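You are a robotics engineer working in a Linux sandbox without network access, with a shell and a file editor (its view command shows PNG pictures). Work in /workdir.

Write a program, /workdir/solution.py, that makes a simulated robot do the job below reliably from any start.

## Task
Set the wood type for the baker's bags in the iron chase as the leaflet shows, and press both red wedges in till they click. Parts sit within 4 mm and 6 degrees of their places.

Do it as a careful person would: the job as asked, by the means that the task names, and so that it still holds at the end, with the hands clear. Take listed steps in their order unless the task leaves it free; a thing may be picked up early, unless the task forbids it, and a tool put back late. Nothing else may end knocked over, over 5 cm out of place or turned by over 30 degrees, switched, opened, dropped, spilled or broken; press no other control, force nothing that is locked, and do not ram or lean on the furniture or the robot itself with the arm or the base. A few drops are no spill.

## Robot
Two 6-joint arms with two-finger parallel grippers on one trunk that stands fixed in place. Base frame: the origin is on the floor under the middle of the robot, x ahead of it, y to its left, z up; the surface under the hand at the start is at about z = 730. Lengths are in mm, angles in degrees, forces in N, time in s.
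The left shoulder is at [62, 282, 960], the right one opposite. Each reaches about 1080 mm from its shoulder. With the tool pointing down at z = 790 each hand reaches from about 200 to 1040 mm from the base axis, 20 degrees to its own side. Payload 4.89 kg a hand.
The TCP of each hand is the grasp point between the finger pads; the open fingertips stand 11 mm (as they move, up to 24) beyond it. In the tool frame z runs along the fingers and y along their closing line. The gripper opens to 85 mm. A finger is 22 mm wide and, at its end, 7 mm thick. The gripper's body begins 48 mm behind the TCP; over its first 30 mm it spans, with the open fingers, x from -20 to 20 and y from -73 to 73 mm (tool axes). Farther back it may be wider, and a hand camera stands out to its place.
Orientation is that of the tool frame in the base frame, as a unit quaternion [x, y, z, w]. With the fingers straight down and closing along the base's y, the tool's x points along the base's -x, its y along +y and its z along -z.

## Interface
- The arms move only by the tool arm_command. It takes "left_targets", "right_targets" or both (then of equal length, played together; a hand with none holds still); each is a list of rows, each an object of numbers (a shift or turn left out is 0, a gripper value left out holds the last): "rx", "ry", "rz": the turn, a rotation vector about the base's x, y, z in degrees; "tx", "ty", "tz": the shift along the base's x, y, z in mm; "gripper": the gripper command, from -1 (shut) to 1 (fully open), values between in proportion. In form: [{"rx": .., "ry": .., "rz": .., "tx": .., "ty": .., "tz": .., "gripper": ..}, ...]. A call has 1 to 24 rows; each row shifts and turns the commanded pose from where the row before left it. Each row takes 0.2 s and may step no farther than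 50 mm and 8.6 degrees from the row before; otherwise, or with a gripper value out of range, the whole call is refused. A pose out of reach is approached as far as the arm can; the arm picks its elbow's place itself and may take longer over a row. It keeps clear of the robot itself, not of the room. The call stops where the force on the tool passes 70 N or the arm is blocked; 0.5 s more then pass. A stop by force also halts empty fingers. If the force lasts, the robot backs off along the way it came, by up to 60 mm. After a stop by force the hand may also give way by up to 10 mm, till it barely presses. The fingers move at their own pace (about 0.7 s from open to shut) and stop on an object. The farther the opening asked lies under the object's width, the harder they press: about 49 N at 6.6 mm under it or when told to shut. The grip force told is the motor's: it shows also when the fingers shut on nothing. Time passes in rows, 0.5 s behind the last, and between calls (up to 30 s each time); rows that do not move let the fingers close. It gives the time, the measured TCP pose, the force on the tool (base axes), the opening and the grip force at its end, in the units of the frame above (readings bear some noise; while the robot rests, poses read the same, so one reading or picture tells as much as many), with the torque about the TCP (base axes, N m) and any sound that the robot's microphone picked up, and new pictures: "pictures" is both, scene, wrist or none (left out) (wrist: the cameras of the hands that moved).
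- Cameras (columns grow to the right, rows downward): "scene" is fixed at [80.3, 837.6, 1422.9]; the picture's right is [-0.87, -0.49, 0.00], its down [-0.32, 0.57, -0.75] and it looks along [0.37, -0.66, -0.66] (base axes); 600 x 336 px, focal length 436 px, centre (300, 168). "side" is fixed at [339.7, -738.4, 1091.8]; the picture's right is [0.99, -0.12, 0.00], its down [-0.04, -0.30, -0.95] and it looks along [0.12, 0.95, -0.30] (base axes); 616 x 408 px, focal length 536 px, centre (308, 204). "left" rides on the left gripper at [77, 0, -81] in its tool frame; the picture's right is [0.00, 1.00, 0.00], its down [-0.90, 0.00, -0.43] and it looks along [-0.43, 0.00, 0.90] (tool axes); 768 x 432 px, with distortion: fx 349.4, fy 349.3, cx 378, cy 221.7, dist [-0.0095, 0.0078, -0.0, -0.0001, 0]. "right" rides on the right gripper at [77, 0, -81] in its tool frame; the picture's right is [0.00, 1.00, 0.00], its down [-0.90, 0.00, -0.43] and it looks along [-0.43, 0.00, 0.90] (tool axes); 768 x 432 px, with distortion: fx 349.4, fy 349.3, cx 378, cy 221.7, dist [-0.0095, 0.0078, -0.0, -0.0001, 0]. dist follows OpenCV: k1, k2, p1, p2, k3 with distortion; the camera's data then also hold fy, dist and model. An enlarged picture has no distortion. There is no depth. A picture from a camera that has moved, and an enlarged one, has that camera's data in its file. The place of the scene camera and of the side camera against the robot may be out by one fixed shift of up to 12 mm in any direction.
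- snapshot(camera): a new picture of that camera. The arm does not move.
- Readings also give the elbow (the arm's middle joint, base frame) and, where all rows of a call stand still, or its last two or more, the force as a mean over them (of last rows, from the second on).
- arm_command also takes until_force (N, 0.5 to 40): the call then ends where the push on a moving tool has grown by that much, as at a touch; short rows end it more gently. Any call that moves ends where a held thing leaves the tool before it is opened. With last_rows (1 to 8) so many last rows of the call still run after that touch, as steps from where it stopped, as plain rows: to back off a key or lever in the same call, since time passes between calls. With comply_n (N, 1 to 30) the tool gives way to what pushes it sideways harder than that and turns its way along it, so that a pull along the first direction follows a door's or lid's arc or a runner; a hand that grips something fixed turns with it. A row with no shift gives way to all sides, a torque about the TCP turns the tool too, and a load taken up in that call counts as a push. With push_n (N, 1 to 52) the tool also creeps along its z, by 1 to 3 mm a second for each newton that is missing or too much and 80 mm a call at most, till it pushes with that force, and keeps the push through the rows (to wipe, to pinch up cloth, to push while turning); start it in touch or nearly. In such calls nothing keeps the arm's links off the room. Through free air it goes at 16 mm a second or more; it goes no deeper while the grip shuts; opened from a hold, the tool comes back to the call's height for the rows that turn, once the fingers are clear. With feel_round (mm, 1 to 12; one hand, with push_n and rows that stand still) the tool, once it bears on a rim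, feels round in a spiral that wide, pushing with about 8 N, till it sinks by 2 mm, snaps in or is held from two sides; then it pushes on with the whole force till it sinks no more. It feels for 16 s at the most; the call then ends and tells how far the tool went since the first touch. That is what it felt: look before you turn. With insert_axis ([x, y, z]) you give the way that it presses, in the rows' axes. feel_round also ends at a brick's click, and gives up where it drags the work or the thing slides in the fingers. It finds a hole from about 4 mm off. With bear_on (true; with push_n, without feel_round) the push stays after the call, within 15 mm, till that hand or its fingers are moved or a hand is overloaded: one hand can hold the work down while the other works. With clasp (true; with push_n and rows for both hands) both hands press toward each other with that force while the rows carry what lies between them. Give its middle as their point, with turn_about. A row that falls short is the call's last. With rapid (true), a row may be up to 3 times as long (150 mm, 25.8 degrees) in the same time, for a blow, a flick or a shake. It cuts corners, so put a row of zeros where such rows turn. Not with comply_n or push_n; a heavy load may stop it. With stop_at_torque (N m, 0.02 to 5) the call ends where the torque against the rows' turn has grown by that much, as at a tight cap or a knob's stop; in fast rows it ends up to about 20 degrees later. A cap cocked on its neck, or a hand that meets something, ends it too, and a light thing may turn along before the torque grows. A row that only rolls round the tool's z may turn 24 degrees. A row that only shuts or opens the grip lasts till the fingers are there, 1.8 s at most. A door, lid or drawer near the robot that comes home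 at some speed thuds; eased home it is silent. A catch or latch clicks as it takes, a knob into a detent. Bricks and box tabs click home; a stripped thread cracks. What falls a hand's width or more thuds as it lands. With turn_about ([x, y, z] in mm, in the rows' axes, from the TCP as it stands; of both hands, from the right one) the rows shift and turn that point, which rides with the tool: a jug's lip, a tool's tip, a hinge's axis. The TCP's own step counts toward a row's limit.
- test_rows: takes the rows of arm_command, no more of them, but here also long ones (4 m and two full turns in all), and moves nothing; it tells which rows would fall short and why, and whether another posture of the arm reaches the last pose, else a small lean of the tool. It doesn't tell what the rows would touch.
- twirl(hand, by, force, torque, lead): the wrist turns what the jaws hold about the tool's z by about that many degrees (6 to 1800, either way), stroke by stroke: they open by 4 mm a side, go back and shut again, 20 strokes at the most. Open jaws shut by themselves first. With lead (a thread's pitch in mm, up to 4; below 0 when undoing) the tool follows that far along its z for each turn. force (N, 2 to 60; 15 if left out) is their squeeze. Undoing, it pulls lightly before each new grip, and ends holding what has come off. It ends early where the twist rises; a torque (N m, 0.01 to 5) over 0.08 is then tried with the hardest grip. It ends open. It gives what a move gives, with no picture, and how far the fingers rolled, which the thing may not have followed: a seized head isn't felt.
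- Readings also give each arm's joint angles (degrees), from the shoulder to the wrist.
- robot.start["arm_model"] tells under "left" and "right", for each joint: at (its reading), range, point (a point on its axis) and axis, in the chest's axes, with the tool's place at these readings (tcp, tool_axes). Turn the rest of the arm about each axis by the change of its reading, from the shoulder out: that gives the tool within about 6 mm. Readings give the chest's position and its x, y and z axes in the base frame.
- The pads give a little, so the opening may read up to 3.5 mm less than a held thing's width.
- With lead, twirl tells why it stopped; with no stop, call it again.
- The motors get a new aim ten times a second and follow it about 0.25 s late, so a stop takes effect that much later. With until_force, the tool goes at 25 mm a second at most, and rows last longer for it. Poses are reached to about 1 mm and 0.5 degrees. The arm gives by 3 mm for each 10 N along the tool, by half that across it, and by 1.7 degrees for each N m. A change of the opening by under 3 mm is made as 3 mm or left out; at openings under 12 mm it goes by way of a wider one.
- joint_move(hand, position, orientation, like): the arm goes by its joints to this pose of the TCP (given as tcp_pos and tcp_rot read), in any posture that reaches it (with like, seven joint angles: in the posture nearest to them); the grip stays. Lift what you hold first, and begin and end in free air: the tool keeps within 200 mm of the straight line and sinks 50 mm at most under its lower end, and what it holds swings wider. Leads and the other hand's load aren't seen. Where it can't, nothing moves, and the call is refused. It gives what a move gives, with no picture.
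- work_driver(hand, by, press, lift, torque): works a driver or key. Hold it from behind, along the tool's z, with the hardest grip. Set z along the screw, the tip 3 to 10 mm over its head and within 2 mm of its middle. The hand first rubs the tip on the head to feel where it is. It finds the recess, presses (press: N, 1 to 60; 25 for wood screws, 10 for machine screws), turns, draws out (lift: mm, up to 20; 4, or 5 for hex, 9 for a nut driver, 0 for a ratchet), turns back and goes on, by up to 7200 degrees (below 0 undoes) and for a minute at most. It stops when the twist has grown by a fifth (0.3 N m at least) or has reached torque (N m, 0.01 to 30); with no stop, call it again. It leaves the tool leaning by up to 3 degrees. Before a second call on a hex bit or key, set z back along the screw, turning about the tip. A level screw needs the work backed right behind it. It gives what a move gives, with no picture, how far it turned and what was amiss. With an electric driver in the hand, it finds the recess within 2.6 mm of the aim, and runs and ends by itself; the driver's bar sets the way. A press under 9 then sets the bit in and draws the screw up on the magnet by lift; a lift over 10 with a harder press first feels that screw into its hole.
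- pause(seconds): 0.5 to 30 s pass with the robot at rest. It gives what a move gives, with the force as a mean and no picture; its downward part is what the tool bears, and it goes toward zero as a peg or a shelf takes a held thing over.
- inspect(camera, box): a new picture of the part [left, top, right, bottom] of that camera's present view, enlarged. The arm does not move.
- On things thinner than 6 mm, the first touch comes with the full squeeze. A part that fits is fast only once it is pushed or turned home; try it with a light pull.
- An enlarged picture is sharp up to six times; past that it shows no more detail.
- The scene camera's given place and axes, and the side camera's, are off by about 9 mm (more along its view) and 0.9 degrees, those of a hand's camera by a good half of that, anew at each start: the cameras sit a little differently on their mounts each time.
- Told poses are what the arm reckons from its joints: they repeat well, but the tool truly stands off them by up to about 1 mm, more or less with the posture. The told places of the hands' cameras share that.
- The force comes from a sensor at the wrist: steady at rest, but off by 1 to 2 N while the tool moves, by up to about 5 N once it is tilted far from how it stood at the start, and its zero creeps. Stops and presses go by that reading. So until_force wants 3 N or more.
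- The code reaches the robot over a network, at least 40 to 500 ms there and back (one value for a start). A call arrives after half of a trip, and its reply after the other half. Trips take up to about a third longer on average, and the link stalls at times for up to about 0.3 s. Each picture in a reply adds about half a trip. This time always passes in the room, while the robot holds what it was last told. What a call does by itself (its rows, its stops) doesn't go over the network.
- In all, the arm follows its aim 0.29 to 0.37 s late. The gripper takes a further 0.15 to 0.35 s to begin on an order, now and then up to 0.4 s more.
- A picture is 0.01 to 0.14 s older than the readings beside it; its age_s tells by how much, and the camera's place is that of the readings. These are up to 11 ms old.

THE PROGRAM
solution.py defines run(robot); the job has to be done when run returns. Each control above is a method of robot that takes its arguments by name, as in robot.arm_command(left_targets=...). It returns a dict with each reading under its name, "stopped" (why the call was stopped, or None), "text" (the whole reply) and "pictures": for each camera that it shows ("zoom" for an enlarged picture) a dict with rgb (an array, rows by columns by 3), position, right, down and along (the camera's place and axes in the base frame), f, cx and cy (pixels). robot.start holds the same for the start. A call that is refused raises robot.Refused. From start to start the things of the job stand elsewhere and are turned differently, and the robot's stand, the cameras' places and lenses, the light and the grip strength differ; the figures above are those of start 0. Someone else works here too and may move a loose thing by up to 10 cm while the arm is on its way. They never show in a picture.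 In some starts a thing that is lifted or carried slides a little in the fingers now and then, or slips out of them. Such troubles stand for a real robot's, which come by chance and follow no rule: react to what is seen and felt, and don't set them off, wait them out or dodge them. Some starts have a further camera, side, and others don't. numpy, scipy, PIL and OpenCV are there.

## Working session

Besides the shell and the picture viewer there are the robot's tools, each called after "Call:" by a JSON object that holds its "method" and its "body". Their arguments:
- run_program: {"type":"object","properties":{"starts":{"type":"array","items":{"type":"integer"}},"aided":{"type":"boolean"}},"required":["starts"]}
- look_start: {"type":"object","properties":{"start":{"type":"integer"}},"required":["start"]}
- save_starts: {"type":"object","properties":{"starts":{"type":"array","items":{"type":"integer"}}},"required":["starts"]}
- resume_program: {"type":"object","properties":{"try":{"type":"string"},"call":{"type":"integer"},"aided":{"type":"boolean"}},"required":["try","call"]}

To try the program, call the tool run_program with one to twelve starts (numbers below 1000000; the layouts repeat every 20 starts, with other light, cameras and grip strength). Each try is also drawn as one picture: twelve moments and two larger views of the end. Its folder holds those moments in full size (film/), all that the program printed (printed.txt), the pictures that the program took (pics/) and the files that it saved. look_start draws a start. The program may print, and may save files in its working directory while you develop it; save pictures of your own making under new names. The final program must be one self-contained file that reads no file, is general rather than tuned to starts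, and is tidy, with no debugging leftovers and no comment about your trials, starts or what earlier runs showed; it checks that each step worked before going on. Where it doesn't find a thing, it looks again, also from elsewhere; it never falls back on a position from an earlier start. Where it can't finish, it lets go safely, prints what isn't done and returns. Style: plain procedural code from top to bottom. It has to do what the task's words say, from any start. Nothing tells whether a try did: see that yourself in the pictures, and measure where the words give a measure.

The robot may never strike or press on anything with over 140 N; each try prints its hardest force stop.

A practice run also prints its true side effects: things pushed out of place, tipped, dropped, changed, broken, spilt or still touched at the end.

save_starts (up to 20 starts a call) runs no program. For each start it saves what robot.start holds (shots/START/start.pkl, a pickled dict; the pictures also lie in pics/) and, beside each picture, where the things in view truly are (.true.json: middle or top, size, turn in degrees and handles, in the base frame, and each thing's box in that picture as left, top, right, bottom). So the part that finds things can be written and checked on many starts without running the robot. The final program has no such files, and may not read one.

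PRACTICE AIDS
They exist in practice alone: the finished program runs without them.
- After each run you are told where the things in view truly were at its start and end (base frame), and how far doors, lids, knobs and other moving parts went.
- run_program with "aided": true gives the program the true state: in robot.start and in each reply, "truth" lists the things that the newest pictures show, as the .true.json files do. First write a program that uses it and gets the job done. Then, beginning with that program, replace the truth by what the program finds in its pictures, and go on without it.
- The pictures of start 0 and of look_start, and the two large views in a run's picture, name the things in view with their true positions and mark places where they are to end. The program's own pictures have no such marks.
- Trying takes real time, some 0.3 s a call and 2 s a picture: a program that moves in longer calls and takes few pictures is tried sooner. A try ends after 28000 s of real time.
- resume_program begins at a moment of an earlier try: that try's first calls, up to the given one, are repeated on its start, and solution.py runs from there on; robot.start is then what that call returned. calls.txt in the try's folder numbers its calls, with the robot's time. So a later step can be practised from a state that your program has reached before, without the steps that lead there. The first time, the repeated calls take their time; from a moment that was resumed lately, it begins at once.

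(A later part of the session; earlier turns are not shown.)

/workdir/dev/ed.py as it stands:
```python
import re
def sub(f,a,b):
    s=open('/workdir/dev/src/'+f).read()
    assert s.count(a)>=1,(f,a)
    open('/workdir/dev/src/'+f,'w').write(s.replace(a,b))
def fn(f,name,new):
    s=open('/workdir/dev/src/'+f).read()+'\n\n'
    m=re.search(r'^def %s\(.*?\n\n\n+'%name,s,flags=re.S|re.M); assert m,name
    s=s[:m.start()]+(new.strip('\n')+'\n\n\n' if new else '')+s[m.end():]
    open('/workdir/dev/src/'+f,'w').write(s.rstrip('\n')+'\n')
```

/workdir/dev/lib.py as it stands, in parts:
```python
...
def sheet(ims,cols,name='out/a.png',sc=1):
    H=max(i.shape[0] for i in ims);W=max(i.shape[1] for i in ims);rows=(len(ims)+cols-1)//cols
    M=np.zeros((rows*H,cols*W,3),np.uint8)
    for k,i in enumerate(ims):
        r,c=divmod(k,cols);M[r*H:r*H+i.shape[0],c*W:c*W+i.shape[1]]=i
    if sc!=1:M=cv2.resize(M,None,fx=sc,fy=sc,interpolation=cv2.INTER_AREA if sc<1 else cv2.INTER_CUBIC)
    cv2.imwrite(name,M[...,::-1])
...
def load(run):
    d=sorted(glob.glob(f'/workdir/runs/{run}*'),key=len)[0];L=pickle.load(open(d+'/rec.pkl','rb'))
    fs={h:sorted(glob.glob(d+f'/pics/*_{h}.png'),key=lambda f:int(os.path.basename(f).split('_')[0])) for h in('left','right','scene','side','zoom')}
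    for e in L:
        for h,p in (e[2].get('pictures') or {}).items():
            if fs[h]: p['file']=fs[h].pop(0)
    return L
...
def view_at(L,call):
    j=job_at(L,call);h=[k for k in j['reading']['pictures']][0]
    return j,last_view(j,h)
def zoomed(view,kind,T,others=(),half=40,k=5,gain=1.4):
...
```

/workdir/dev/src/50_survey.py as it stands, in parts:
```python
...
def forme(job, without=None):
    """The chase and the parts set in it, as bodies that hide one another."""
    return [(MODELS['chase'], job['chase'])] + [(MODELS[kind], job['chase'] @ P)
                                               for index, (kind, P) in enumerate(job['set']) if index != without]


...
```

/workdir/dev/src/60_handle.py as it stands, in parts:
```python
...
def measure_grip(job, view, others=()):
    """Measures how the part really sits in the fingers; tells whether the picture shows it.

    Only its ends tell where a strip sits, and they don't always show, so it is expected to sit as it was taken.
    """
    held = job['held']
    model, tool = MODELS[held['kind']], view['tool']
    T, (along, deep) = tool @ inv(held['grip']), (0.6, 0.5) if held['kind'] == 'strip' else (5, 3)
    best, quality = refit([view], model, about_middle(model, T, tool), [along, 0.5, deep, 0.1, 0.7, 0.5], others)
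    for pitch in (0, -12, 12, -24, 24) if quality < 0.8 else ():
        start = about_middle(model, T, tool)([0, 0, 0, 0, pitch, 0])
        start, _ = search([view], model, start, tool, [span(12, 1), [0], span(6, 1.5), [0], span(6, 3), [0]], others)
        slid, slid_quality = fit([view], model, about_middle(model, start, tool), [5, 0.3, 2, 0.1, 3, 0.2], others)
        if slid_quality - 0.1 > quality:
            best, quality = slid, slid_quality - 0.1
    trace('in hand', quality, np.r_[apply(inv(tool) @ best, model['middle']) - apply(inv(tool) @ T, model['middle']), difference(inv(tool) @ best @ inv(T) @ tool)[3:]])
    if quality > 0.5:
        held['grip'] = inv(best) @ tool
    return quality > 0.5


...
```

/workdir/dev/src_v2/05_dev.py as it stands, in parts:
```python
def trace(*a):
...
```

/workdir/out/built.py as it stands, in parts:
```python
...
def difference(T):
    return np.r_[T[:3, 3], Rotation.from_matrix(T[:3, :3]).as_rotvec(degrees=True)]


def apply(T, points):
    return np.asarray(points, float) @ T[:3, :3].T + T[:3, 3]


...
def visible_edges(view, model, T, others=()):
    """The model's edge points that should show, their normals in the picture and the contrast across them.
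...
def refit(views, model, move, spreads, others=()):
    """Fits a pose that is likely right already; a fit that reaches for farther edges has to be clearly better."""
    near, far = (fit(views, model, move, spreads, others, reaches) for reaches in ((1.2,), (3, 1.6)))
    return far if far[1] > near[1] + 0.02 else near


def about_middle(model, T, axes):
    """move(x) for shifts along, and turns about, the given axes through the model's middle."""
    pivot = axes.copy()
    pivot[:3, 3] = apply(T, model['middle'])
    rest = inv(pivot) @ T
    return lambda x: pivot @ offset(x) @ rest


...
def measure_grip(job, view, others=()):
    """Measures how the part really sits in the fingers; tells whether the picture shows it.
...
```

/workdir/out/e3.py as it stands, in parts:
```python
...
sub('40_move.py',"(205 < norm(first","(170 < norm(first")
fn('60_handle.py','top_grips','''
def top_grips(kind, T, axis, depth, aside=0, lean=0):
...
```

```bash
cd /workdir && grep -n -B4 "has slid" runs/020_start3/trace.txt | cut -c1-200; cat dev/lib.py
```

```text
199-[476] examine wedge [(0.97, 1), (0.97, 1), (0.97, 1), (0.97, 1), (0.32, 0), (0.44, 0), (0.28, 0), (0.44, 0), (0.32, 0), (0.39, 0), (0.33, -1), (0.33, -1)] [ 516.54    9.71  730.     -0.      0.   
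200-[478] take wedge left 0.90 [ 0.29 -0.13 -0.   -0.    0.   -0.03]
201-[481] gripped 30.00 30.00 37.20 [-0.71  1.08 -0.5  -0.02  0.25 -0.06]
202-[484] in hand 0.81 [-3.66  0.01  5.27  0.    4.76 -0.  ]
203:[484] MISHAP the part has slid in the fingers
--
206-[494] examine wedge [(0.97, 1), (0.97, 1), (0.97, 1), (0.97, 1), (0.35, 0), (0.45, 0), (0.27, 0), (0.34, 0), (0.45, 0), (0.43, 0), (0.36, -1), (0.36, -1)] [ 516.01   11.57  730.     -0.      0.   
207-[496] take wedge left 0.95 [ 0.14 -0.15 -0.   -0.   -0.   -0.21]
208-[499] gripped 30.00 30.00 37.10 [-0.38 -0.56 -0.6  -0.11  0.04  0.17]
209-[502] in hand 0.61 [-3.66 -0.03  5.66 -0.    4.05  0.01]
210:[502] MISHAP the part has slid in the fingers
--
213-[512] examine wedge [(0.95, 1), (0.95, 1), (0.95, 1), (0.95, 1), (0.31, 0), (0.3, 0), (0.46, 0), (0.4, 0), (0.46, 0), (0.33, -1), (0.33, -1), (0.33, 0)] [ 514.55   11.88  730.     -0.      0.   -1
214-[514] take wedge left 0.86 [-0.09 -0.35 -0.01  0.    0.   -0.07]
215-[517] gripped 30.00 30.00 36.40 [-0.15 -0.25 -0.61 -0.23 -0.28 -0.04]
216-[520] in hand 0.77 [-3.87  0.01  5.25 -0.    4.34  0.  ]
217:[520] MISHAP the part has slid in the fingers
--
220-[537] examine wedge [(0.95, 1), (0.95, 1), (0.95, 1), (0.95, 1), (0.2, 0), (0.46, 0), (0.32, 0), (0.68, -1), (0.68, -1), (0.67, -1), (0.67, -1), (0.38, 0)] [ 514.56   11.03  730.     -0.      0.  
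221-[539] take wedge left 0.88 [ 0.06 -0.3  -0.01  0.    0.   -0.2 ]
222-[542] gripped 30.00 30.00 37.00 [ 0.38 -0.62 -0.21  0.06 -0.15  0.15]
223-[545] in hand 0.78 [-3.31 -0.    4.92 -0.    4.02  0.  ]
224:[545] MISHAP the part has slid in the fingers
--
227-[555] examine wedge [(0.96, 1), (0.96, 1), (0.96, 1), (0.96, 1), (0.38, 0), (0.46, 0), (0.3, 0), (0.46, 0), (0.38, 0), (0.27, 0), (0.31, -1), (0.31, -1)] [ 514.61   11.77  730.     -0.      0.   -
228-[557] take wedge left 0.90 [-0.05 -0.3  -0.    0.    0.   -0.13]
229-[560] gripped 30.00 30.00 36.80 [-0.39 -0.61 -0.31  0.15  0.07 -0.19]
230-[563] in hand 0.86 [-3.64 -0.01  5.01 -0.    4.13  0.01]
231:[563] MISHAP the part has slid in the fingers
--
234-[573] examine wedge [(0.97, 1), (0.97, 1), (0.97, 1), (0.97, 1), (0.39, 0), (0.43, 0), (0.43, 0), (0.33, 0), (0.45, 0), (0.33, -1), (0.33, -1), (0.41, 0)] [ 515.14   11.59  730.     -0.      0.   
235-[575] take wedge left 0.93 [-0.06 -0.16 -0.    0.   -0.   -0.2 ]
236-[578] gripped 30.00 30.00 36.70 [ 0.02 -0.36 -0.5  -0.11  0.04 -0.13]
237-[581] in hand 0.65 [-3.78 -0.    5.48  0.    4.43 -0.  ]
238:[581] MISHAP the part has slid in the fingers
import glob,os,sys,pickle,json
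_here=os.path.dirname(os.path.abspath(__file__))
for _f in sorted(glob.glob(_here+'/src/*.py')):
    exec(compile(open(_f).read(),_f,'exec'))
np.set_printoptions(precision=2,suppress=True,linewidth=200)
def tool_of(s,h):
    T=pose(s[h+'_tcp_pos']);T[:3,:3]=Rotation.from_quat(s[h+'_tcp_rot']).as_matrix();return T
def draw(view,items,others=(),im=None):
    if im is None: im=np.clip(view['rgb'],0,255).astype('u1').copy()
    for kind,T in items:
        e=visible_edges(view,MODELS[kind],T,others)
        if len(e['points'])==0: continue
        seen,found=match_edges(view,e,T,.8)
        err=abs(edge_errors(view,view['pose'],T,e,seen))
        for q,f,r in zip(project(view,apply(T,e['points'])),found,err):
            cv2.circle(im,tuple((q*16).astype(int)),16,(0,255,255) if f and r<max(.55,.9/e['scale']) else (255,0,255),-1,cv2.LINE_AA,4)
    return im
def sheet(ims,cols,name='out/a.png',sc=1):
    H=max(i.shape[0] for i in ims);W=max(i.shape[1] for i in ims);rows=(len(ims)+cols-1)//cols
    M=np.zeros((rows*H,cols*W,3),np.uint8)
    for k,i in enumerate(ims):
        r,c=divmod(k,cols);M[r*H:r*H+i.shape[0],c*W:c*W+i.shape[1]]=i
    if sc!=1:M=cv2.resize(M,None,fx=sc,fy=sc,interpolation=cv2.INTER_AREA if sc<1 else cv2.INTER_CUBIC)
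    cv2.imwrite(name,M[...,::-1])
def truth(i):
    T={}
    for c in ['scene','side','left','right']:
        for t in json.load(open(f'/workdir/shots/{i}/pics/000_{c}.true.json'))['things']: T[(t['name'],tuple(t['centre']))]=t
    out=[]
    for t in T.values():
        n=t['name'];k=n.split()[1].upper() if n.startswith('letter') else n.split()[-1]
        out.append((k,np.array(t['centre']),t['yaw']))
    return out
class Stop(Exception): pass
def load(run):
    d=sorted(glob.glob(f'/workdir/runs/{run}*'),key=len)[0];L=pickle.load(open(d+'/rec.pkl','rb'))
    fs={h:sorted(glob.glob(d+f'/pics/*_{h}.png'),key=lambda f:int(os.path.basename(f).split('_')[0])) for h in('left','right','scene','side','zoom')}
    for e in L:
        for h,p in (e[2].get('pictures') or {}).items():
            if fs[h]: p['file']=fs[h].pop(0)
    return L
def pixels(r):
    for p in (r.get('pictures') or {}).values():
        if 'file' in p and 'rgb' not in p: p['rgb']=cv2.imread(p['file'])[...,::-1].copy()
    return r
class Fake:
    def __init__(s,L,until=None): s.L=L;s.i=0;s.start=pixels(L[0][2]);s.until=until or len(L)-1;s.Refused=Stop
    def __getattr__(s,name):
        def call(**kw):
            if s.i>=s.until: raise Stop
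            s.i+=1;return pixels(s.L[s.i][2])
        return call
def job_at(L,call,robot=None,before=True):
    """the job as it was before that call (with that call's reply as the reading)"""
    j=dict(L[call if before else call+1][3]);j['robot']=robot or Fake(L);j['reading']=pixels(L[call][2]);return j
def view_at(L,call):
    j=job_at(L,call);h=[k for k in j['reading']['pictures']][0]
    return j,last_view(j,h)
def zoomed(view,kind,T,others=(),half=40,k=5,gain=1.4):
    c=project(view,apply(T,MODELS[kind]['middle']));o=np.int32(c)-half
    im=cv2.warpAffine(np.uint8(np.clip(view['rgb']*gain,0,255)),np.float32([[k,0,-o[0]*k+(k-1)/2],[0,k,-o[1]*k+(k-1)/2]]),(2*half*k,2*half*k),flags=cv2.INTER_CUBIC)
    e=visible_edges(view,MODELS[kind],T,others)
    if len(e['points']):
        seen,found=match_edges(view,e,T,.8);err=abs(edge_errors(view,view['pose'],T,e,seen))
        for q,f,r in zip(project(view,apply(T,e['points'])),found,err):
            cv2.circle(im,tuple((((q-o)*k+(k-1)/2)*16).astype(int)),18,(0,255,255) if f and r<max(.55,.9/e['scale']) else (255,0,255) if f else (255,255,0),-1,cv2.LINE_AA,4)
    return im
def resumed(robot,run,call):
    j=dict(load(run)[call+1][3]);j['robot']=robot;j['reading']=robot.start
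    robot.start=dict(robot.start,arm_model=load(run)[0][2]['arm_model']);return j
```

```bash
cd /workdir && sed -n 186,198p runs/020_start3/trace.txt | cut -c1-200; sed -n 239,256p runs/020_start3/trace.txt | cut -c1-200; cat > out/t20.py <<'E'
import sys; sys.path.insert(0,'dev')
from lib import *
L=load('020_start3')
ims=[]
for c in (484,502,563):
    j,v=view_at(L,c)
    held=j['held'];T=v['tool']@inv(held['grip']);m=MODELS['wedge']
    for reaches in ((1.2,),(3,1.6)):
        B,q=fit([v],m,about_middle(m,T,v['tool']),[5,.5,3,.1,.7,.5],forme(j),reaches)
        print(c,reaches,q,difference(inv(v['tool'])@B@inv(T)@v['tool']))
    ims+=[zoomed(v,'wedge',T,forme(j),half=60,k=4)]
    j2=dict(j,held=dict(held));measure_grip(j2,v,forme(j))
    ims+=[zoomed(v,'wedge',v['tool']@inv(j2['held']['grip']),forme(j),half=60,k=4)]
sheet([ims[i] for i in (0,2,4,1,3,5)],3)
E
python out/t20.py
```

```text
[436] stray strip 125 0.99 [814.64  51.16 746.11   7.68   4.79 106.22] from [6.38 5.37]
[439] pinpoint strip 0.98 [  1.83 -42.2    8.31  17.42  -5.36   0.25] edges [0.69, 0.87, 0.88] [ -0.36  -2.36   0.04 -18.84   0.23   0.03]
[439] error strip [ 0.25 -0.61  7.55 -1.4  -5.08 -0.56]
[446] stray strip 125 0.93 [816.66  52.77 744.2    9.83  -6.13 -72.66] from [-0.36  1.17]
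[449] pinpoint strip 0.93 [  1.41 -43.74   2.31   1.42   1.91  -0.48] edges [0.7, 0.71, 0.75] [-0.32  0.09 -0.54 -1.41 -1.92  0.18]
[449] error strip [ 1.07 -0.14  1.78 -0.    0.   -0.31]
[453] chase 0.95 [ 0.08 -0.23  0.03 -0.    0.   -0.01]
[453] set F(-0.3 -0.0 -0.0) R(-0.2 -0.0 -0.0) E(-0.1 -0.1 -0.1) S(-0.2 -0.1 -0.2) H(-0.2 -0.0 -0.0) s(-0.5 -0.2 0.0) B(-0.3 -0.1 0.0) R(-0.2 -0.1 -0.0) E(-0.0 -0.1 -0.0) A(-0.1 -0.2 0.0) D(-0.1 0.1 -0
[456] examine wedge [(0.97, 0), (0.97, 0), (0.72, 0), (0.72, 0), (0.39, 1), (0.39, 1), (0.56, 0), (0.41, 0), (0.49, 0), (0.27, 0), (0.31, 0), (0.45, 0)] [600.58 -41.83 737.06  89.22  13.89  13.89]
[459] take wedge right 0.85 [-0.26  0.   -0.26  0.    0.56  0.  ]
[462] gripped 30.00 30.00 36.40 [-0.04 -0.27 -1.02 -0.12 -0.06 -0.05]
[467] in hand 1.00 [ 0.24 -0.   -0.61  0.    0.11 -0.01]
[470] down [ 0.32  0.01  0.36 -0.2   0.05  0.09]
[584] in hand 0.96 [ 1.05  0.02 -1.5   0.   -0.1  -0.02]
[587] down [ 0.15 -0.45  3.38  0.16  0.03 -0.15]
[591] examine wedge [(0.96, 1), (0.96, 1), (0.96, 1), (0.96, 1), (0.35, 0), (0.47, 0), (0.74, -1), (0.74, -1), (0.24, 0), (0.43, 0), (0.28, 0), (0.47, 0)] [514.02  11.13 730.     0.     0.    47.09]
[593] take wedge left 0.88 [ 0.14 -0.11 -0.01 -0.   -0.   -0.27]
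[596] gripped 30.00 30.00 37.20 [ 0.09  0.39 -0.51  0.15  0.06  0.  ]
[599] in hand 0.96 [-0.46  0.09  0.39 -0.   -0.3   0.01]
[599] chase 0.99 [ 0.05 -0.07  0.01 -0.    0.    0.04]
[599] set F?(-0.3 -0.0 -0.0) R?(-0.2 -0.0 -0.0) E?(-0.1 -0.1 -0.1) S?(-0.2 -0.1 -0.2) H?(-0.2 -0.0 -0.0) s(-0.4 -0.7 -0.1) B(-0.1 -0.3 -0.0) R(-0.2 -0.2 -0.1) E(-0.1 -0.2 -0.1) A(-0.2 -0.3 -0.1) D(-0.
[601] lower [ 35.  -59.2] 3 -> [ 35.24 -59.08   3.3   -0.38  -0.11   0.27] None
[605] chase 1.00 [ 0.25 -0.23  0.04 -0.    0.   -0.04]
[605] set F(-0.2 -0.1 -0.2) R(-0.2 -0.1 0.0) E(-0.4 -0.1 0.0) S(-0.3 -0.1 -0.3) H(-0.3 -0.1 -0.1) s?(-0.4 -0.7 -0.1) B(-0.2 -0.3 0.0) R(-0.2 -0.2 -0.0) E(-0.2 -0.2 0.1) A(-0.2 -0.4 0.0) D(-0.2 -0.1 -0
[605] confirm wedge 0.99
[605] error wedge [-0.19  0.81  1.14 -0.02 -0.    0.27]
[608] touch True [ 0.75  1.08 -1.6  -0.24  0.08  0.06]
[609] press 15 [ 1.01  1.26 -1.3  -0.26  0.19  0.17] [-4.7, 1.8, 16.0] None
[610] HEARD snap
[610] press 27 [ 0.9   0.6  -0.2  -0.26  0.19  0.17] [-7.9, 3.1, 27.6] None
[614] examine wedge [(0.93, 0), (0.71, 0), (0.93, 0), (0.64, 1), (0.64, 1), (0.71, 0), (0.54, 1), (0.54, 1), (0.48, 0), (0.37, 0), (0.46, 0), (0.55, 0)] [692.83 429.62 736.76  89.85   6.1    6.1 ]
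484 (1.2,) 0.729540960462454 [-0.87  0.02  0.64  0.    0.18 -0.01]
484 (3, 1.6) 0.7438617625048555 [-0.83  0.02  0.57  0.    0.18 -0.02]
in hand 0.81 [-3.66  0.01  5.27  0.    4.76 -0.  ]
502 (1.2,) 0.5799649664336616 [-0.37  0.04  0.55 -0.    0.17  0.  ]
502 (3, 1.6) 0.5740647683731797 [-0.29  0.03  0.39 -0.    0.18 -0.  ]
in hand 0.61 [-3.66 -0.03  5.66 -0.    4.05  0.01]
563 (1.2,) 0.7580111745979163 [-1.01  0.04  0.86  0.    0.18 -0.01]
563 (3, 1.6) 0.7636066066977608 [-0.97  0.04  0.79  0.    0.19 -0.01]
in hand 0.86 [-3.64 -0.01  5.01 -0.    4.13  0.01]
```

View /workdir/out/a.png

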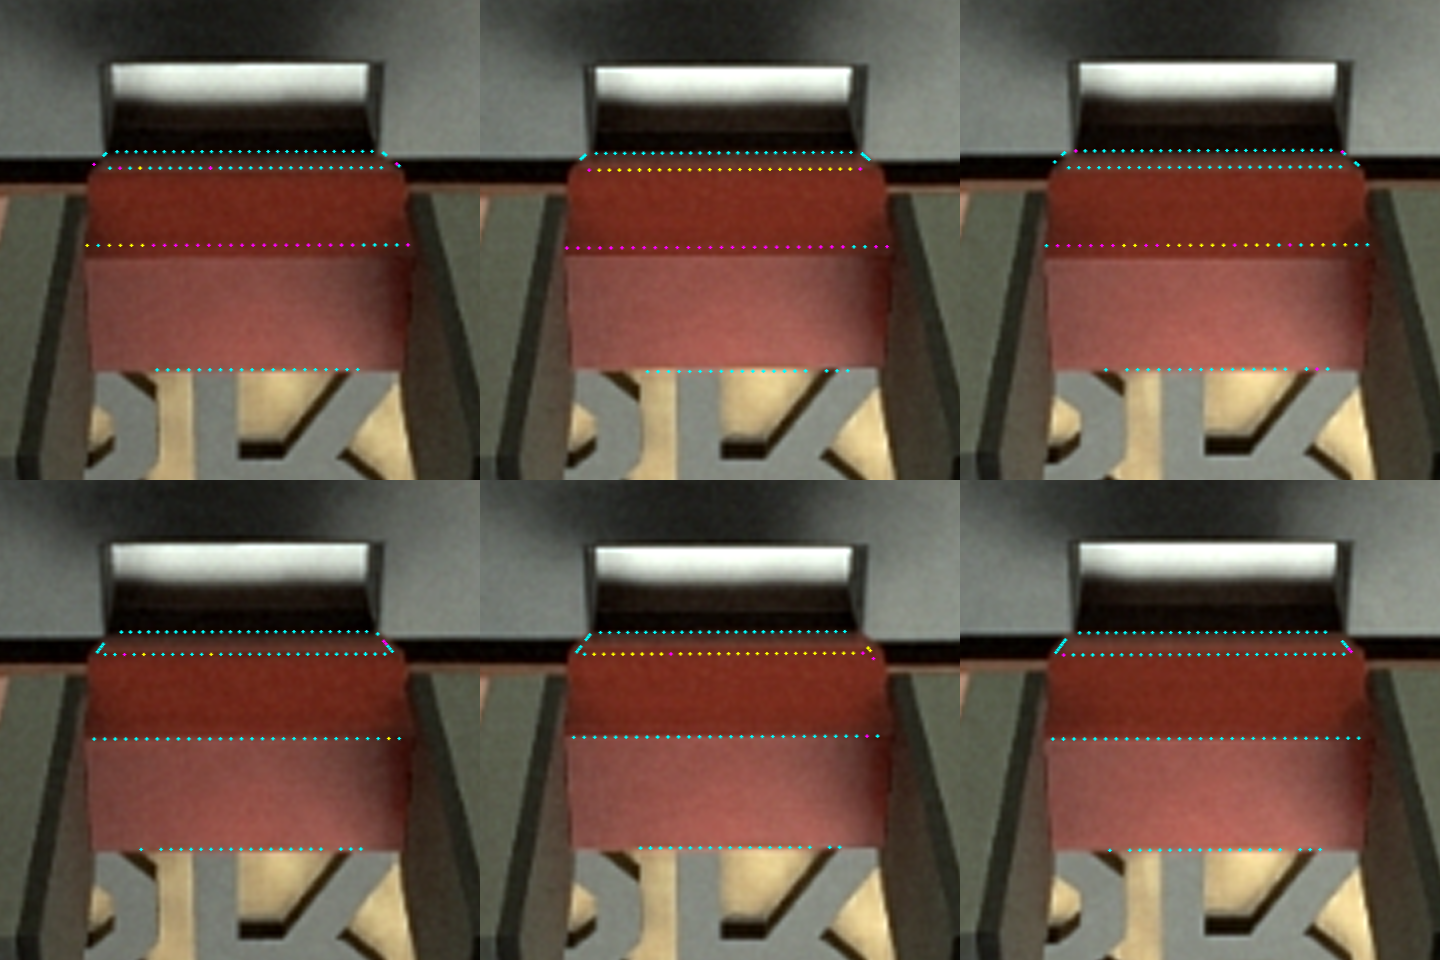

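```bash
cd /workdir && cat > out/t21.py <<'E'
import glob,re,numpy as np
rows=[]
for f in sorted(glob.glob('runs/0*/trace.txt')):
    if int(f[5:8])<12: continue
    kind=None
    for l in open(f):
        m=re.match(r'\[(\d+)\] take (\w+)',l)
        if m: kind=m[2]
        m=re.match(r'\[(\d+)\] in hand ([\d.]+) \[(.*)\]',l)
        if m: rows.append((f[5:-10],int(m[1]),kind,float(m[2]),np.array(m[3].split(),float)))
for name,sel in (('wedge',lambda k:k=='wedge'),('strip',lambda k:k=='strip'),('block',lambda k:k and len(k)==1)):
    R=[r for r in rows if sel(r[2])]
    print(name,len(R),'q pct',np.percentile([r[3] for r in R],[0,5,25,50]))
    for r in R:
        if r[3]<0.75 or abs(r[4][:3]).max()>2 or abs(r[4][3:]).max()>2.5: print('  ',r[0],r[1],r[2],r[3],r[4].round(1))
E
python out/t21.py
```

```text
wedge 215 q pct [0.61  0.777 0.89  0.94 ]
   012_start11 415 wedge 0.97 [-0.6 -0.   2.9 -0.  -0.2  0. ]
   014_start12 325 wedge 0.97 [-1.4  0.   2.9 -0.  -0.2  0. ]
   014_start17 328 wedge 0.71 [-1.3  0.   1.7  0.  -0.1 -0. ]
   014_start17 371 wedge 0.98 [-0.6  0.   3.7 -0.  -0.1  0. ]
   014_start18 305 wedge 0.97 [-1.6  0.   2.7  0.  -0.2 -0. ]
   014_start21 385 wedge 0.95 [-1.4  0.   2.1  0.  -0.1 -0. ]
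   016_start10 379 wedge 0.99 [-1.6  0.   2.9  0.  -0.2 -0. ]
   017_start20 346 wedge 0.98 [-1.4 -0.   2.9 -0.  -0.2  0. ]
   017_start23 311 wedge 0.64 [-0.7  0.   0.4  0.   0.2 -0. ]
   017_start24 395 wedge 0.74 [-0.8 -0.   0.3 -0.   0.2  0. ]
   017_start25 337 wedge 0.73 [-0.5 -0.   0.6 -0.  -0.2  0. ]
   017_start8 280 wedge 0.9 [ 0.4  0.   2.4 -0.   0.   0. ]
   017_start8 318 wedge 0.63 [ 1.7  0.  -1.2  0.   0.4 -0. ]
   019_start17 325 wedge 0.73 [-0.6  0.   0.8  0.  -0.2 -0. ]
   019_start37 325 wedge 0.68 [-0.4  0.   0.7 -0.  -0.1  0. ]
   019_start37 367 wedge 0.98 [-1.6  0.   2.7  0.  -0.2  0. ]
   019_start41 358 wedge 0.74 [-1.   0.   0.4  0.   0.1 -0. ]
   020_start12 443 wedge 0.99 [-1.2  0.   2.7  0.  -0.2 -0. ]
   020_start3 484 wedge 0.81 [-3.7  0.   5.3  0.   4.8 -0. ]
   020_start3 502 wedge 0.61 [-3.7 -0.   5.7 -0.   4.   0. ]
   020_start3 520 wedge 0.77 [-3.9  0.   5.2 -0.   4.3  0. ]
   020_start3 545 wedge 0.78 [-3.3 -0.   4.9 -0.   4.   0. ]
   020_start3 563 wedge 0.86 [-3.6 -0.   5.  -0.   4.1  0. ]
   020_start3 581 wedge 0.65 [-3.8 -0.   5.5  0.   4.4 -0. ]
   020_start9 474 wedge 0.97 [-1.4  0.   2.8 -0.  -0.2  0. ]
   020_start9 571 wedge 0.98 [-1.9  0.   2.6  0.  -0.2 -0. ]
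strip 128 q pct [0.57 0.7  0.93 0.97]
   012_start1 136 strip 0.96 [ 0.4 -0.2 -2.4 -0.  -0.1 -0.2]
   012_start1 253 strip 0.85 [ 3.2  0.  -2.2  0.   0.3 -0. ]
   013_start4 760 strip 0.98 [ 1.6 -0.2 -2.  -0.   0.2 -0.5]
   013_start6 385 strip 1.0 [ 0.8 -0.1 -2.8 -0.   0.1  0.1]
   013_start6 404 strip 0.98 [ 1.5 -0.  -3.1  0.  -0.  -0.1]
   013_start7 387 strip 1.0 [ 5.  -0.  -4.1 -0.   0.1  0. ]
   013_start7 408 strip 0.99 [ 0.5 -0.1 -3.4 -0.   0.2 -0.1]
   013_start7 823 strip 1.0 [ 3.7 -0.1 -3.4  0.   0.  -0. ]
   013_start7 842 strip 0.96 [ 1.3 -0.  -3.2  0.   0.  -0. ]
   014_start12 258 strip 0.8 [ 2.3 -0.  -6.9  0.   3.9 -0.3]
   014_start12 261 strip 0.97 [-2.  -0.   2.1 -0.  -0.5 -0.4]
   014_start12 275 strip 0.78 [ 2.6 -0.  -7.   0.   4.2 -0.3]
   014_start12 278 strip 0.97 [-2.  -0.1  2.1 -0.  -0.5 -0.5]
   014_start13 193 strip 0.6 [  3.2   0.5  -5.6   0.  -18.9   0.1]
   014_start13 196 strip 0.7 [-0.   0.2 -1.8 -0.   0.   0.1]
   014_start13 210 strip 0.57 [-11.3  -0.2  -7.7  -0.   17.4   0.2]
   014_start13 243 strip 0.59 [ 1.2 -0.2 -2.4  0.  -0.1  0.2]
   014_start13 248 strip 0.66 [-10.6  -0.1   3.5  -0.   19.2  -0. ]
   014_start13 263 strip 0.58 [  2.    0.4  -5.7   0.  -19.3   0.1]
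   014_start13 266 strip 0.73 [-0.3  0.5 -4.4 -0.   5.1  0.2]
   014_start13 446 strip 0.78 [ 1.  -0.4 -4.  -0.  -9.4 -0.2]
   014_start13 449 strip 0.87 [ 0.1 -0.3 -2.9  0.   0.  -0.2]
   014_start13 472 strip 0.71 [-0.  -0.   1.3  0.  -0.1 -0.3]
   014_start15 161 strip 1.0 [ 0.3 -0.1 -3.4 -0.   0.2 -0.1]
   014_start18 141 strip 0.97 [ 0.6  0.2 -3.2  0.   0.2  0.3]
   014_start19 144 strip 0.72 [-0.2  0.2 -0.2  0.   0.2  0.4]
   014_start21 284 strip 0.96 [ 2.3 -0.3 -1.8 -0.   0.  -0.4]
   014_start8 158 strip 0.66 [  1.6  -0.2  -5.2  -0.  -17.3  -0. ]
   014_start8 161 strip 0.74 [ 0.1 -0.2 -2.4  0.  -0.  -0.1]
   014_start8 166 strip 0.82 [ 0.  -0.3 -2.2  0.  -0.  -0.2]
   014_start8 181 strip 0.7 [  2.1  -0.2  -3.3  -0.  -13.8  -0.2]
   014_start8 184 strip 0.8 [ 0.1 -0.2 -3.6  0.  -0.  -0.2]
   014_start8 189 strip 0.85 [ 0.1 -0.2 -2.6  0.  -0.  -0.2]
   014_start9 549 strip 0.76 [  2.    0.1  -0.9   0.  -20.3   0.1]
   014_start9 571 strip 0.74 [  1.8   0.    0.2   0.  -20.7   0.1]
   016_start10 152 strip 1.0 [-0.1 -0.2 -2.  -0.   0.7 -0.2]
   016_start10 290 strip 0.97 [ 3.7 -0.2 -3.  -0.   0.1 -0.1]
   016_start13 134 strip 0.99 [ 0.   0.1 -2.8  0.   0.1 -0.1]
   016_start18 141 strip 1.0 [ 0.1 -0.  -3.2 -0.   0.1  0.2]
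   016_start18 182 strip 1.0 [ 0.5 -0.  -3.3 -0.   0.2  0.1]
   016_start18 317 strip 1.0 [ 3.1 -0.1 -3.6 -0.   0.1 -0.1]
   016_start18 335 strip 0.97 [ 0.8  0.1 -3.8 -0.   0.2  0.2]
   016_start18 353 strip 0.99 [ 0.4 -0.1 -3.2  0.   0.1  0.1]
   016_start8 133 strip 0.98 [ 4.3  0.1 -0.4  0.  -0.1  0.2]
   016_start8 154 strip 0.98 [-2.5 -0.3 -0.6 -0.  -0.3 -0.4]
   016_start8 174 strip 0.98 [ 4.2  0.1 -0.4  0.  -0.   0.1]
   016_start8 215 strip 0.99 [ 3.7  0.2 -0.3  0.  -0.   0.3]
   016_start8 256 strip 0.97 [ 4.2  0.2 -0.3  0.  -0.1  0.1]
   016_start8 297 strip 0.99 [ 4.1  0.1 -0.4  0.  -0.   0.1]
   016_start8 338 strip 0.99 [ 4.8  0.2 -0.3  0.  -0.   0.1]
   016_start9 134 strip 1.0 [ 0.3 -0.1 -3.6 -0.   0.1 -0.1]
   016_start9 152 strip 0.99 [ 0.5 -0.1 -3.6 -0.   0.1 -0.1]
   016_start9 170 strip 0.98 [ 0.5 -0.1 -3.2  0.  -0.  -0. ]
block 480 q pct [0.4    0.8095 0.91   0.95  ]
   012_start1 118 H 1.0 [ 0.4  0.   2.7  0.  -0.4 -0. ]
   012_start11 331 D 0.97 [ 0.5 -0.1  2.1 -0.  -0.4  0. ]
   012_start2 160 B 0.97 [ 1.2 -0.   2.4  0.  -0.3 -0. ]
   013_start4 549 R 0.63 [ 0.   0.3  1.5  0.  -0.  -0. ]
   013_start5 87 F 0.74 [-1.4  0.1  0.7 -0.  -3.4  0. ]
   013_start6 52 F 0.4 [-1.6 -0.   2.1 -0.  15.4  0. ]
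   013_start7 186 E 1.0 [ 1.5 -0.1 -2.4  0.   0.2 -0. ]
   014_start15 208 R 0.98 [ 0.6 -0.1  3.   0.  -0.1 -0. ]
   014_start17 138 H 0.99 [ 1.5  0.2 -2.1  0.  -0.1  0. ]
   014_start18 215 E 0.94 [ 0.5  0.1  2.2  0.   0.  -0. ]
   014_start21 161 B 0.89 [ 0.3 -0.1  2.6  0.  -0.3 -0. ]
   014_start8 39 F 0.74 [ 0.8  0.   1.1  0.  -0.  -0. ]
   014_start8 325 R 0.72 [ 1.5 -0.1 -0.7  0.  -0.  -0. ]
   014_start8 344 E 0.72 [-0.4  0.1 -0.8  0.  -0.  -0. ]
   014_start8 385 D 0.74 [ 1.3 -0.  -0.7  0.   0.  -0. ]
   014_start9 202 F 0.72 [ 1.   0.1 -0.2 -0.  -0.   0. ]
   014_start9 310 R 0.74 [-0.3  0.  -0.5 -0.  -0.1  0. ]
   014_start9 347 E 0.62 [-0.5  0.1  0.2 -0.   0.   0. ]
   014_start9 468 E 0.61 [-0.2  0.1 -0.5 -0.  -0.1  0. ]
   017_start14 190 R 0.94 [ 0.1 -0.1  2.1  0.  -0.2 -0.1]
   017_start14 208 E 0.87 [ 0.  -0.1  2.9  0.  -0.3 -0. ]
   017_start26 223 A 0.9 [ 0.7 -0.   3.  -0.  -0.3  0. ]
   019_start37 40 F 0.74 [ 0.4  0.1 -0.2 -0.  -0.1  0. ]
```

```bash
cd /workdir && cat > out/t22.py <<'E'
import sys,re; sys.path.insert(0,'dev')
import lib
from lib import *
lib.trace=lambda *a:None
base=MODELS['wedge']
res={s:[] for s in (.6,.8,1.0)}
for f in sorted(glob.glob('runs/0*/trace.txt')):
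    if int(f[5:8])<16: continue
    kind=None;calls=[]
    for l in open(f):
        m=re.match(r'\[(\d+)\] take (\w+)',l)
        if m: kind=m[2]
        m=re.match(r'\[(\d+)\] in hand',l)
        if m and kind=='wedge': calls.append(int(m[1]))
    if not calls: continue
    L=pickle.load(open(f[:-9]+'rec.pkl','rb')) and load(f[5:-10])
    for c in calls:
        try: j,v=view_at(L,c)
        except Exception as e: continue
        if not j['held'] or j['held']['kind']!='wedge': continue
        out=[]
        for s in res:
            MODELS['wedge']=dict(base,slack=s);m=MODELS['wedge']
            T=v['tool']@inv(j['held']['grip'])
            _,q=refit([v],m,about_middle(m,T,v['tool']),[5,.5,3,.1,.7,.5],forme(j))
            j2=dict(j,held=dict(j['held']));measure_grip(j2,v,forme(j))
            B=v['tool']@inv(j2['held']['grip'])
            d=np.r_[(apply(B,m['middle'])-apply(T,m['middle']))@v['tool'][:3,:3],difference(B@inv(T))[3:]@v['tool'][:3,:3]]
            res[s].append(np.r_[q,d]);out.append('%.2f %s'%(q,d[[0,2,4]].round(1)))
        if res[.6][-1][0]<.8 or any(abs(res[s][-1][3])>2 for s in res): print(f[5:-10],c,*out)
for s in res:
    A=np.array(res[s]);print(s,len(A),np.percentile(A[:,0],[0,5,25,50]),np.median(A[:,1:],0),np.percentile(abs(A[:,1:]),90,axis=0))
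E
python out/t22.py
```

```text
016_start10 379 0.99 [-1.6  2.9 -0.2] 1.00 [-1.8  3.2 -0.2] 1.00 [-1.9  3.4 -0.2]
017_start20 346 0.98 [-1.4  2.9 -0.2] 1.00 [-1.7  3.4 -0.2] 0.99 [-0.6  1.3 -0.5]
017_start23 311 0.64 [-0.7  0.4  0.2] 0.77 [-0.7  0.3  0.4] 0.81 [-0.6  0.2  0.4]
017_start24 395 0.74 [-0.8  0.3  0.2] 0.88 [-0.4 -0.4  0.5] 0.94 [-0.4 -0.5  0.7]
017_start25 337 0.73 [-0.5  0.6 -0.2] 0.73 [-0.6  0.7 -0.2] 0.75 [-0.6  0.7 -0.1]
017_start8 280 0.90 [0.4 2.4 0. ] 0.91 [0.4 2.4 0. ] 0.91 [0.4 2.4 0. ]
017_start8 318 0.63 [ 1.7 -1.2  0.4] 0.73 [-0.   1.8  0.1] 0.81 [-0.   1.8  0.3]
019_start17 325 0.73 [-0.6  0.8 -0.2] 0.73 [-0.6  0.8 -0.2] 0.70 [-0.5  0.6 -0.1]
019_start37 325 0.68 [-0.4  0.7 -0.1] 0.71 [-0.4  0.7 -0.1] 0.74 [-0.2  0.4 -0.1]
019_start37 367 0.98 [-1.6  2.7 -0.2] 0.99 [-1.8  3.  -0.2] 0.98 [-0.2  0.  -0.3]
019_start41 358 0.74 [-1.   0.4  0.1] 0.78 [-1.1  0.5  0.2] 0.83 [-1.1  0.5  0.4]
020_start12 443 0.99 [-1.2  2.7 -0.2] 0.98 [-1.2  2.7 -0.2] 0.99 [-1.3  2.9 -0.2]
020_start3 484 0.73 [-3.7  5.3  4.8] 0.84 [-0.8  0.6  0.3] 0.92 [-0.6  0.3  0.5]
020_start3 502 0.58 [-3.7  5.7  4.1] 0.70 [-0.3  0.5  0.4] 0.74 [-0.2  0.3  0.4]
020_start3 520 0.73 [-3.9  5.2  4.3] 0.81 [-0.8  0.5  0.3] 0.89 [-0.8  0.4  0.5]
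020_start3 545 0.73 [-3.3  4.9  4. ] 0.82 [-0.3  0.4  0.3] 0.88 [-0.2  0.2  0.5]
020_start3 563 0.76 [-3.6  5.   4.1] 0.83 [-0.9  0.8  0.3] 0.88 [-0.8  0.5  0.5]
020_start3 581 0.56 [-3.8  5.5  4.4] 0.63 [-3.7  5.3  4.4] 0.71 [-0.3  0.2  0.4]
020_start9 474 0.97 [-1.4  2.8 -0.2] 1.00 [-1.8  3.4 -0.2] 1.00 [-1.9  3.7 -0.2]
020_start9 571 0.98 [-1.9  2.6 -0.2] 0.99 [-2.1  2.9 -0.2] 1.00 [-2.2  3.1 -0.2]
0.6 117 [0.56 0.73 0.89 0.94] [-0.16  0.    0.19 -0.   -0.02 -0.  ] [1.26 0.12 2.45 0.   0.32 0.05]
0.8 117 [0.63 0.76 0.91 0.97] [-0.18  0.    0.19  0.   -0.01 -0.  ] [1.01 0.13 1.46 0.   0.37 0.06]
1.0 117 [0.7  0.81 0.94 0.98] [-0.18  0.    0.18  0.   -0.02 -0.  ] [0.98 0.14 1.36 0.   0.48 0.07]
```

```bash
cd /workdir && grep -n "def measure_grip" -A24 dev/src/60_handle.py && python - <<'E'
import sys; sys.path.insert(0,'dev')
from ed import *
sub('60_handle.py',"""    Only its ends tell where a strip sits, and they don't always show, so it is expected to sit as it was taken.
""","""    Only its ends tell where a strip sits, and they don't always show, so it is expected to sit as it was taken.
    A wedge shows little but parallel, bevelled edges, so it is expected to have slid downwards if at all.
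""")
sub('60_handle.py',"""    model, tool = MODELS[held['kind']], view['tool']
    T, (along, deep) = tool @ inv(held['grip']), (0.6, 0.5) if held['kind'] == 'strip' else (5, 3)
""","""    along, deep, slack = dict(strip=(0.6, 0.5, 1.0), wedge=(0.6, 3, 1.0)).get(held['kind'], (5, 3, 0.6))
    model, tool = dict(MODELS[held['kind']], slack=slack), view['tool']
    T = tool @ inv(held['grip'])
""")
E
sed -i 's/res={s:\[\] for s in (.6,.8,1.0)}/res={s:[] for s in (.6,)}/; s/if res\[.6\]\[-1\]\[0\]<.8 or any(abs(res\[s\]\[-1\]\[3\])>2 for s in res)/if abs(d[0])>1 or abs(d[2])>1.5/' out/t22.py && python out/t22.py
```

```text
179:def measure_grip(job, view, others=()):
180-    """Measures how the part really sits in the fingers; tells whether the picture shows it.
181-
182-    Only its ends tell where a strip sits, and they don't always show, so it is expected to sit as it was taken.
183-    """
184-    held = job['held']
185-    model, tool = MODELS[held['kind']], view['tool']
186-    T, (along, deep) = tool @ inv(held['grip']), (0.6, 0.5) if held['kind'] == 'strip' else (5, 3)
187-    best, quality = refit([view], model, about_middle(model, T, tool), [along, 0.5, deep, 0.1, 0.7, 0.5], others)
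188-    for pitch in (0, -12, 12, -24, 24) if quality < 0.8 else ():
189-        start = about_middle(model, T, tool)([0, 0, 0, 0, pitch, 0])
190-        start, _ = search([view], model, start, tool, [span(12, 1), [0], span(6, 1.5), [0], span(6, 3), [0]], others)
191-        slid, slid_quality = fit([view], model, about_middle(model, start, tool), [5, 0.3, 2, 0.1, 3, 0.2], others)
192-        if slid_quality - 0.1 > quality:
193-            best, quality = slid, slid_quality - 0.1
194-    trace('in hand', quality, np.r_[apply(inv(tool) @ best, model['middle']) - apply(inv(tool) @ T, model['middle']), difference(inv(tool) @ best @ inv(T) @ tool)[3:]])
195-    if quality > 0.5:
196-        held['grip'] = inv(best) @ tool
197-    return quality > 0.5
198-
199-
200-def carry(job, T, height):
201-    """Carries the held part to `height` over the pose T and gives a picture from there."""
202-    hand, tool = job['held']['hand'], T @ job['held']['grip']
203-    expect(travel(job, hand, at_height(tool, max(cruise(job), tool[2, 3] + height)))
017_start8 280 0.90 [ 0.1  2.7 -0. ]
0.6 117 [0.56 0.73 0.89 0.94] [-0.05  0.   -0.06  0.   -0.04 -0.  ] [0.24 0.14 0.61 0.   0.43 0.07]
```

```bash
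cd /workdir && cat > out/t23.py <<'E'
import glob,re,numpy as np
for kindsel in ('strip','wedge','block'):
    rows=[]
    for f in sorted(glob.glob('runs/0*/trace.txt')):
        if int(f[5:8])<16: continue
        for l in open(f):
            m=re.match(r'\[(\d+)\] error (\w+) \[(.*)\]',l)
            if m and (m[2]==kindsel or kindsel=='block' and len(m[2])==1): rows.append((f[5:-10],int(m[1]),np.array(m[3].split(),float)))
    A=np.array([r[2] for r in rows]);print(kindsel,len(A),'median',np.median(A,0).round(2),'p90',np.percentile(abs(A),90,axis=0).round(1))
    lim=np.array((2.5,3.6,4,15,2.5,2.5) if kindsel=='strip' else (2.5,2.5,3,6,6,5))
    for r in rows:
        if (abs(r[2])>0.7*lim).any(): print('  ',r[0],r[1],r[2].round(1))
E
python out/t23.py
```

```text
strip 49 median [-0.04 -0.14  0.89  0.01  0.01 -0.01] p90 [1.1 4.7 4.7 4.2 1.6 0.8]
   016_start13 151 [ -0.5  -2.8   0.1 -11.6  -0.1  -0.1]
   017_start23 148 [-1.   0.3  2.2  4.3 -1.8 -0. ]
   017_start23 280 [ 1.4 -1.   0.3  1.6  2.2 -0.8]
   019_start37 293 [-0.3 -3.3  0.   0.   0.1 -0.1]
   020_start12 154 [ -0.6 -14.7   1.2   0.    0.1   0.1]
   020_start12 159 [ -0.6 -14.6   1.3  -0.    0.1   0.1]
   020_start3 148 [ 0.6  0.1  4.7  5.3 -0.6  0.1]
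   020_start3 153 [ 0.6  0.1  4.7 10.2 -0.8  0. ]
   020_start3 164 [ 0.9  0.   3.5  0.5 -0.2  0.1]
   020_start3 439 [ 0.2 -0.6  7.6 -1.4 -5.1 -0.6]
   020_start6 147 [-51.3 -36.7  11.2  -0.5   9.   -8.6]
   020_start9 142 [ 1.3 -4.9  6.9  2.6 -5.1  2.2]
   020_start9 152 [ 0.5 -4.7  0.9  0.1  0.1  2.1]
   020_start9 384 [ 0.  13.6 23.4  0.2  0.  -1.9]
wedge 39 median [-0.05  0.44  1.17  0.    0.    0.01] p90 [0.3 0.8 1.4 0.  0.  0.8]
   017_start14 372 [109.9 158.1 -19.1  30.8 -91.4 -64.5]
block 212 median [-0.24 -0.26  0.26  0.   -0.03 -0.02] p90 [0.6 0.6 0.5 0.  0.  0.3]
   017_start22 165 [ 74.9  47.1 -11.5  -0.   -0.  134.9]
   020_start12 194 [  2.8  19.3  17.8  15.7 -17.   67.9]
   020_start3 223 [-31.8  -4.4  -1.5  38.  -81.5   0.7]
   020_start3 339 [  95.4  -42.8   13.4  -44.8   63.1 -154.6]
   020_start6 252 [ -42.   -15.6  -22.7 -163.8  -74.6   -0. ]
   020_start9 187 [ -9.2 -10.6  -0.2   0.   -0.   -1.4]
   020_start9 305 [ -13.4   -1.    10.4   73.8   37.3 -159.8]
```

```bash
cd /workdir && cat > out/t24.py <<'E'
import sys,re; sys.path.insert(0,'dev')
import lib
from lib import *
ims=[]
for run,c,idx in (('020_start3',148,5),('019_start37',293,11)):
    L=load(run)
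    calls=[k for k in range(c-6,c+1) if L[k][2].get('pictures')][-3:]
    for k in calls:
        j,v=view_at(L,k)
        T=j['chase']@ORDER[idx][1]
        ims.append(zoomed(v,'strip',T,forme(j),half=70,k=3))
        e=visible_edges(v,MODELS['strip'],T,forme(j));print(run,k,len(e['points']),e['scale'])
sheet(ims,3)
E
python out/t24.py
```

```text
020_start3 146 265 1.5269052176087143
020_start3 147 108 1.5510786689577536
020_start3 148 99 1.5447201539131878
019_start37 291 106 1.4793798423593223
019_start37 292 83 1.5015186099435422
019_start37 293 256 1.4864794936125407
```

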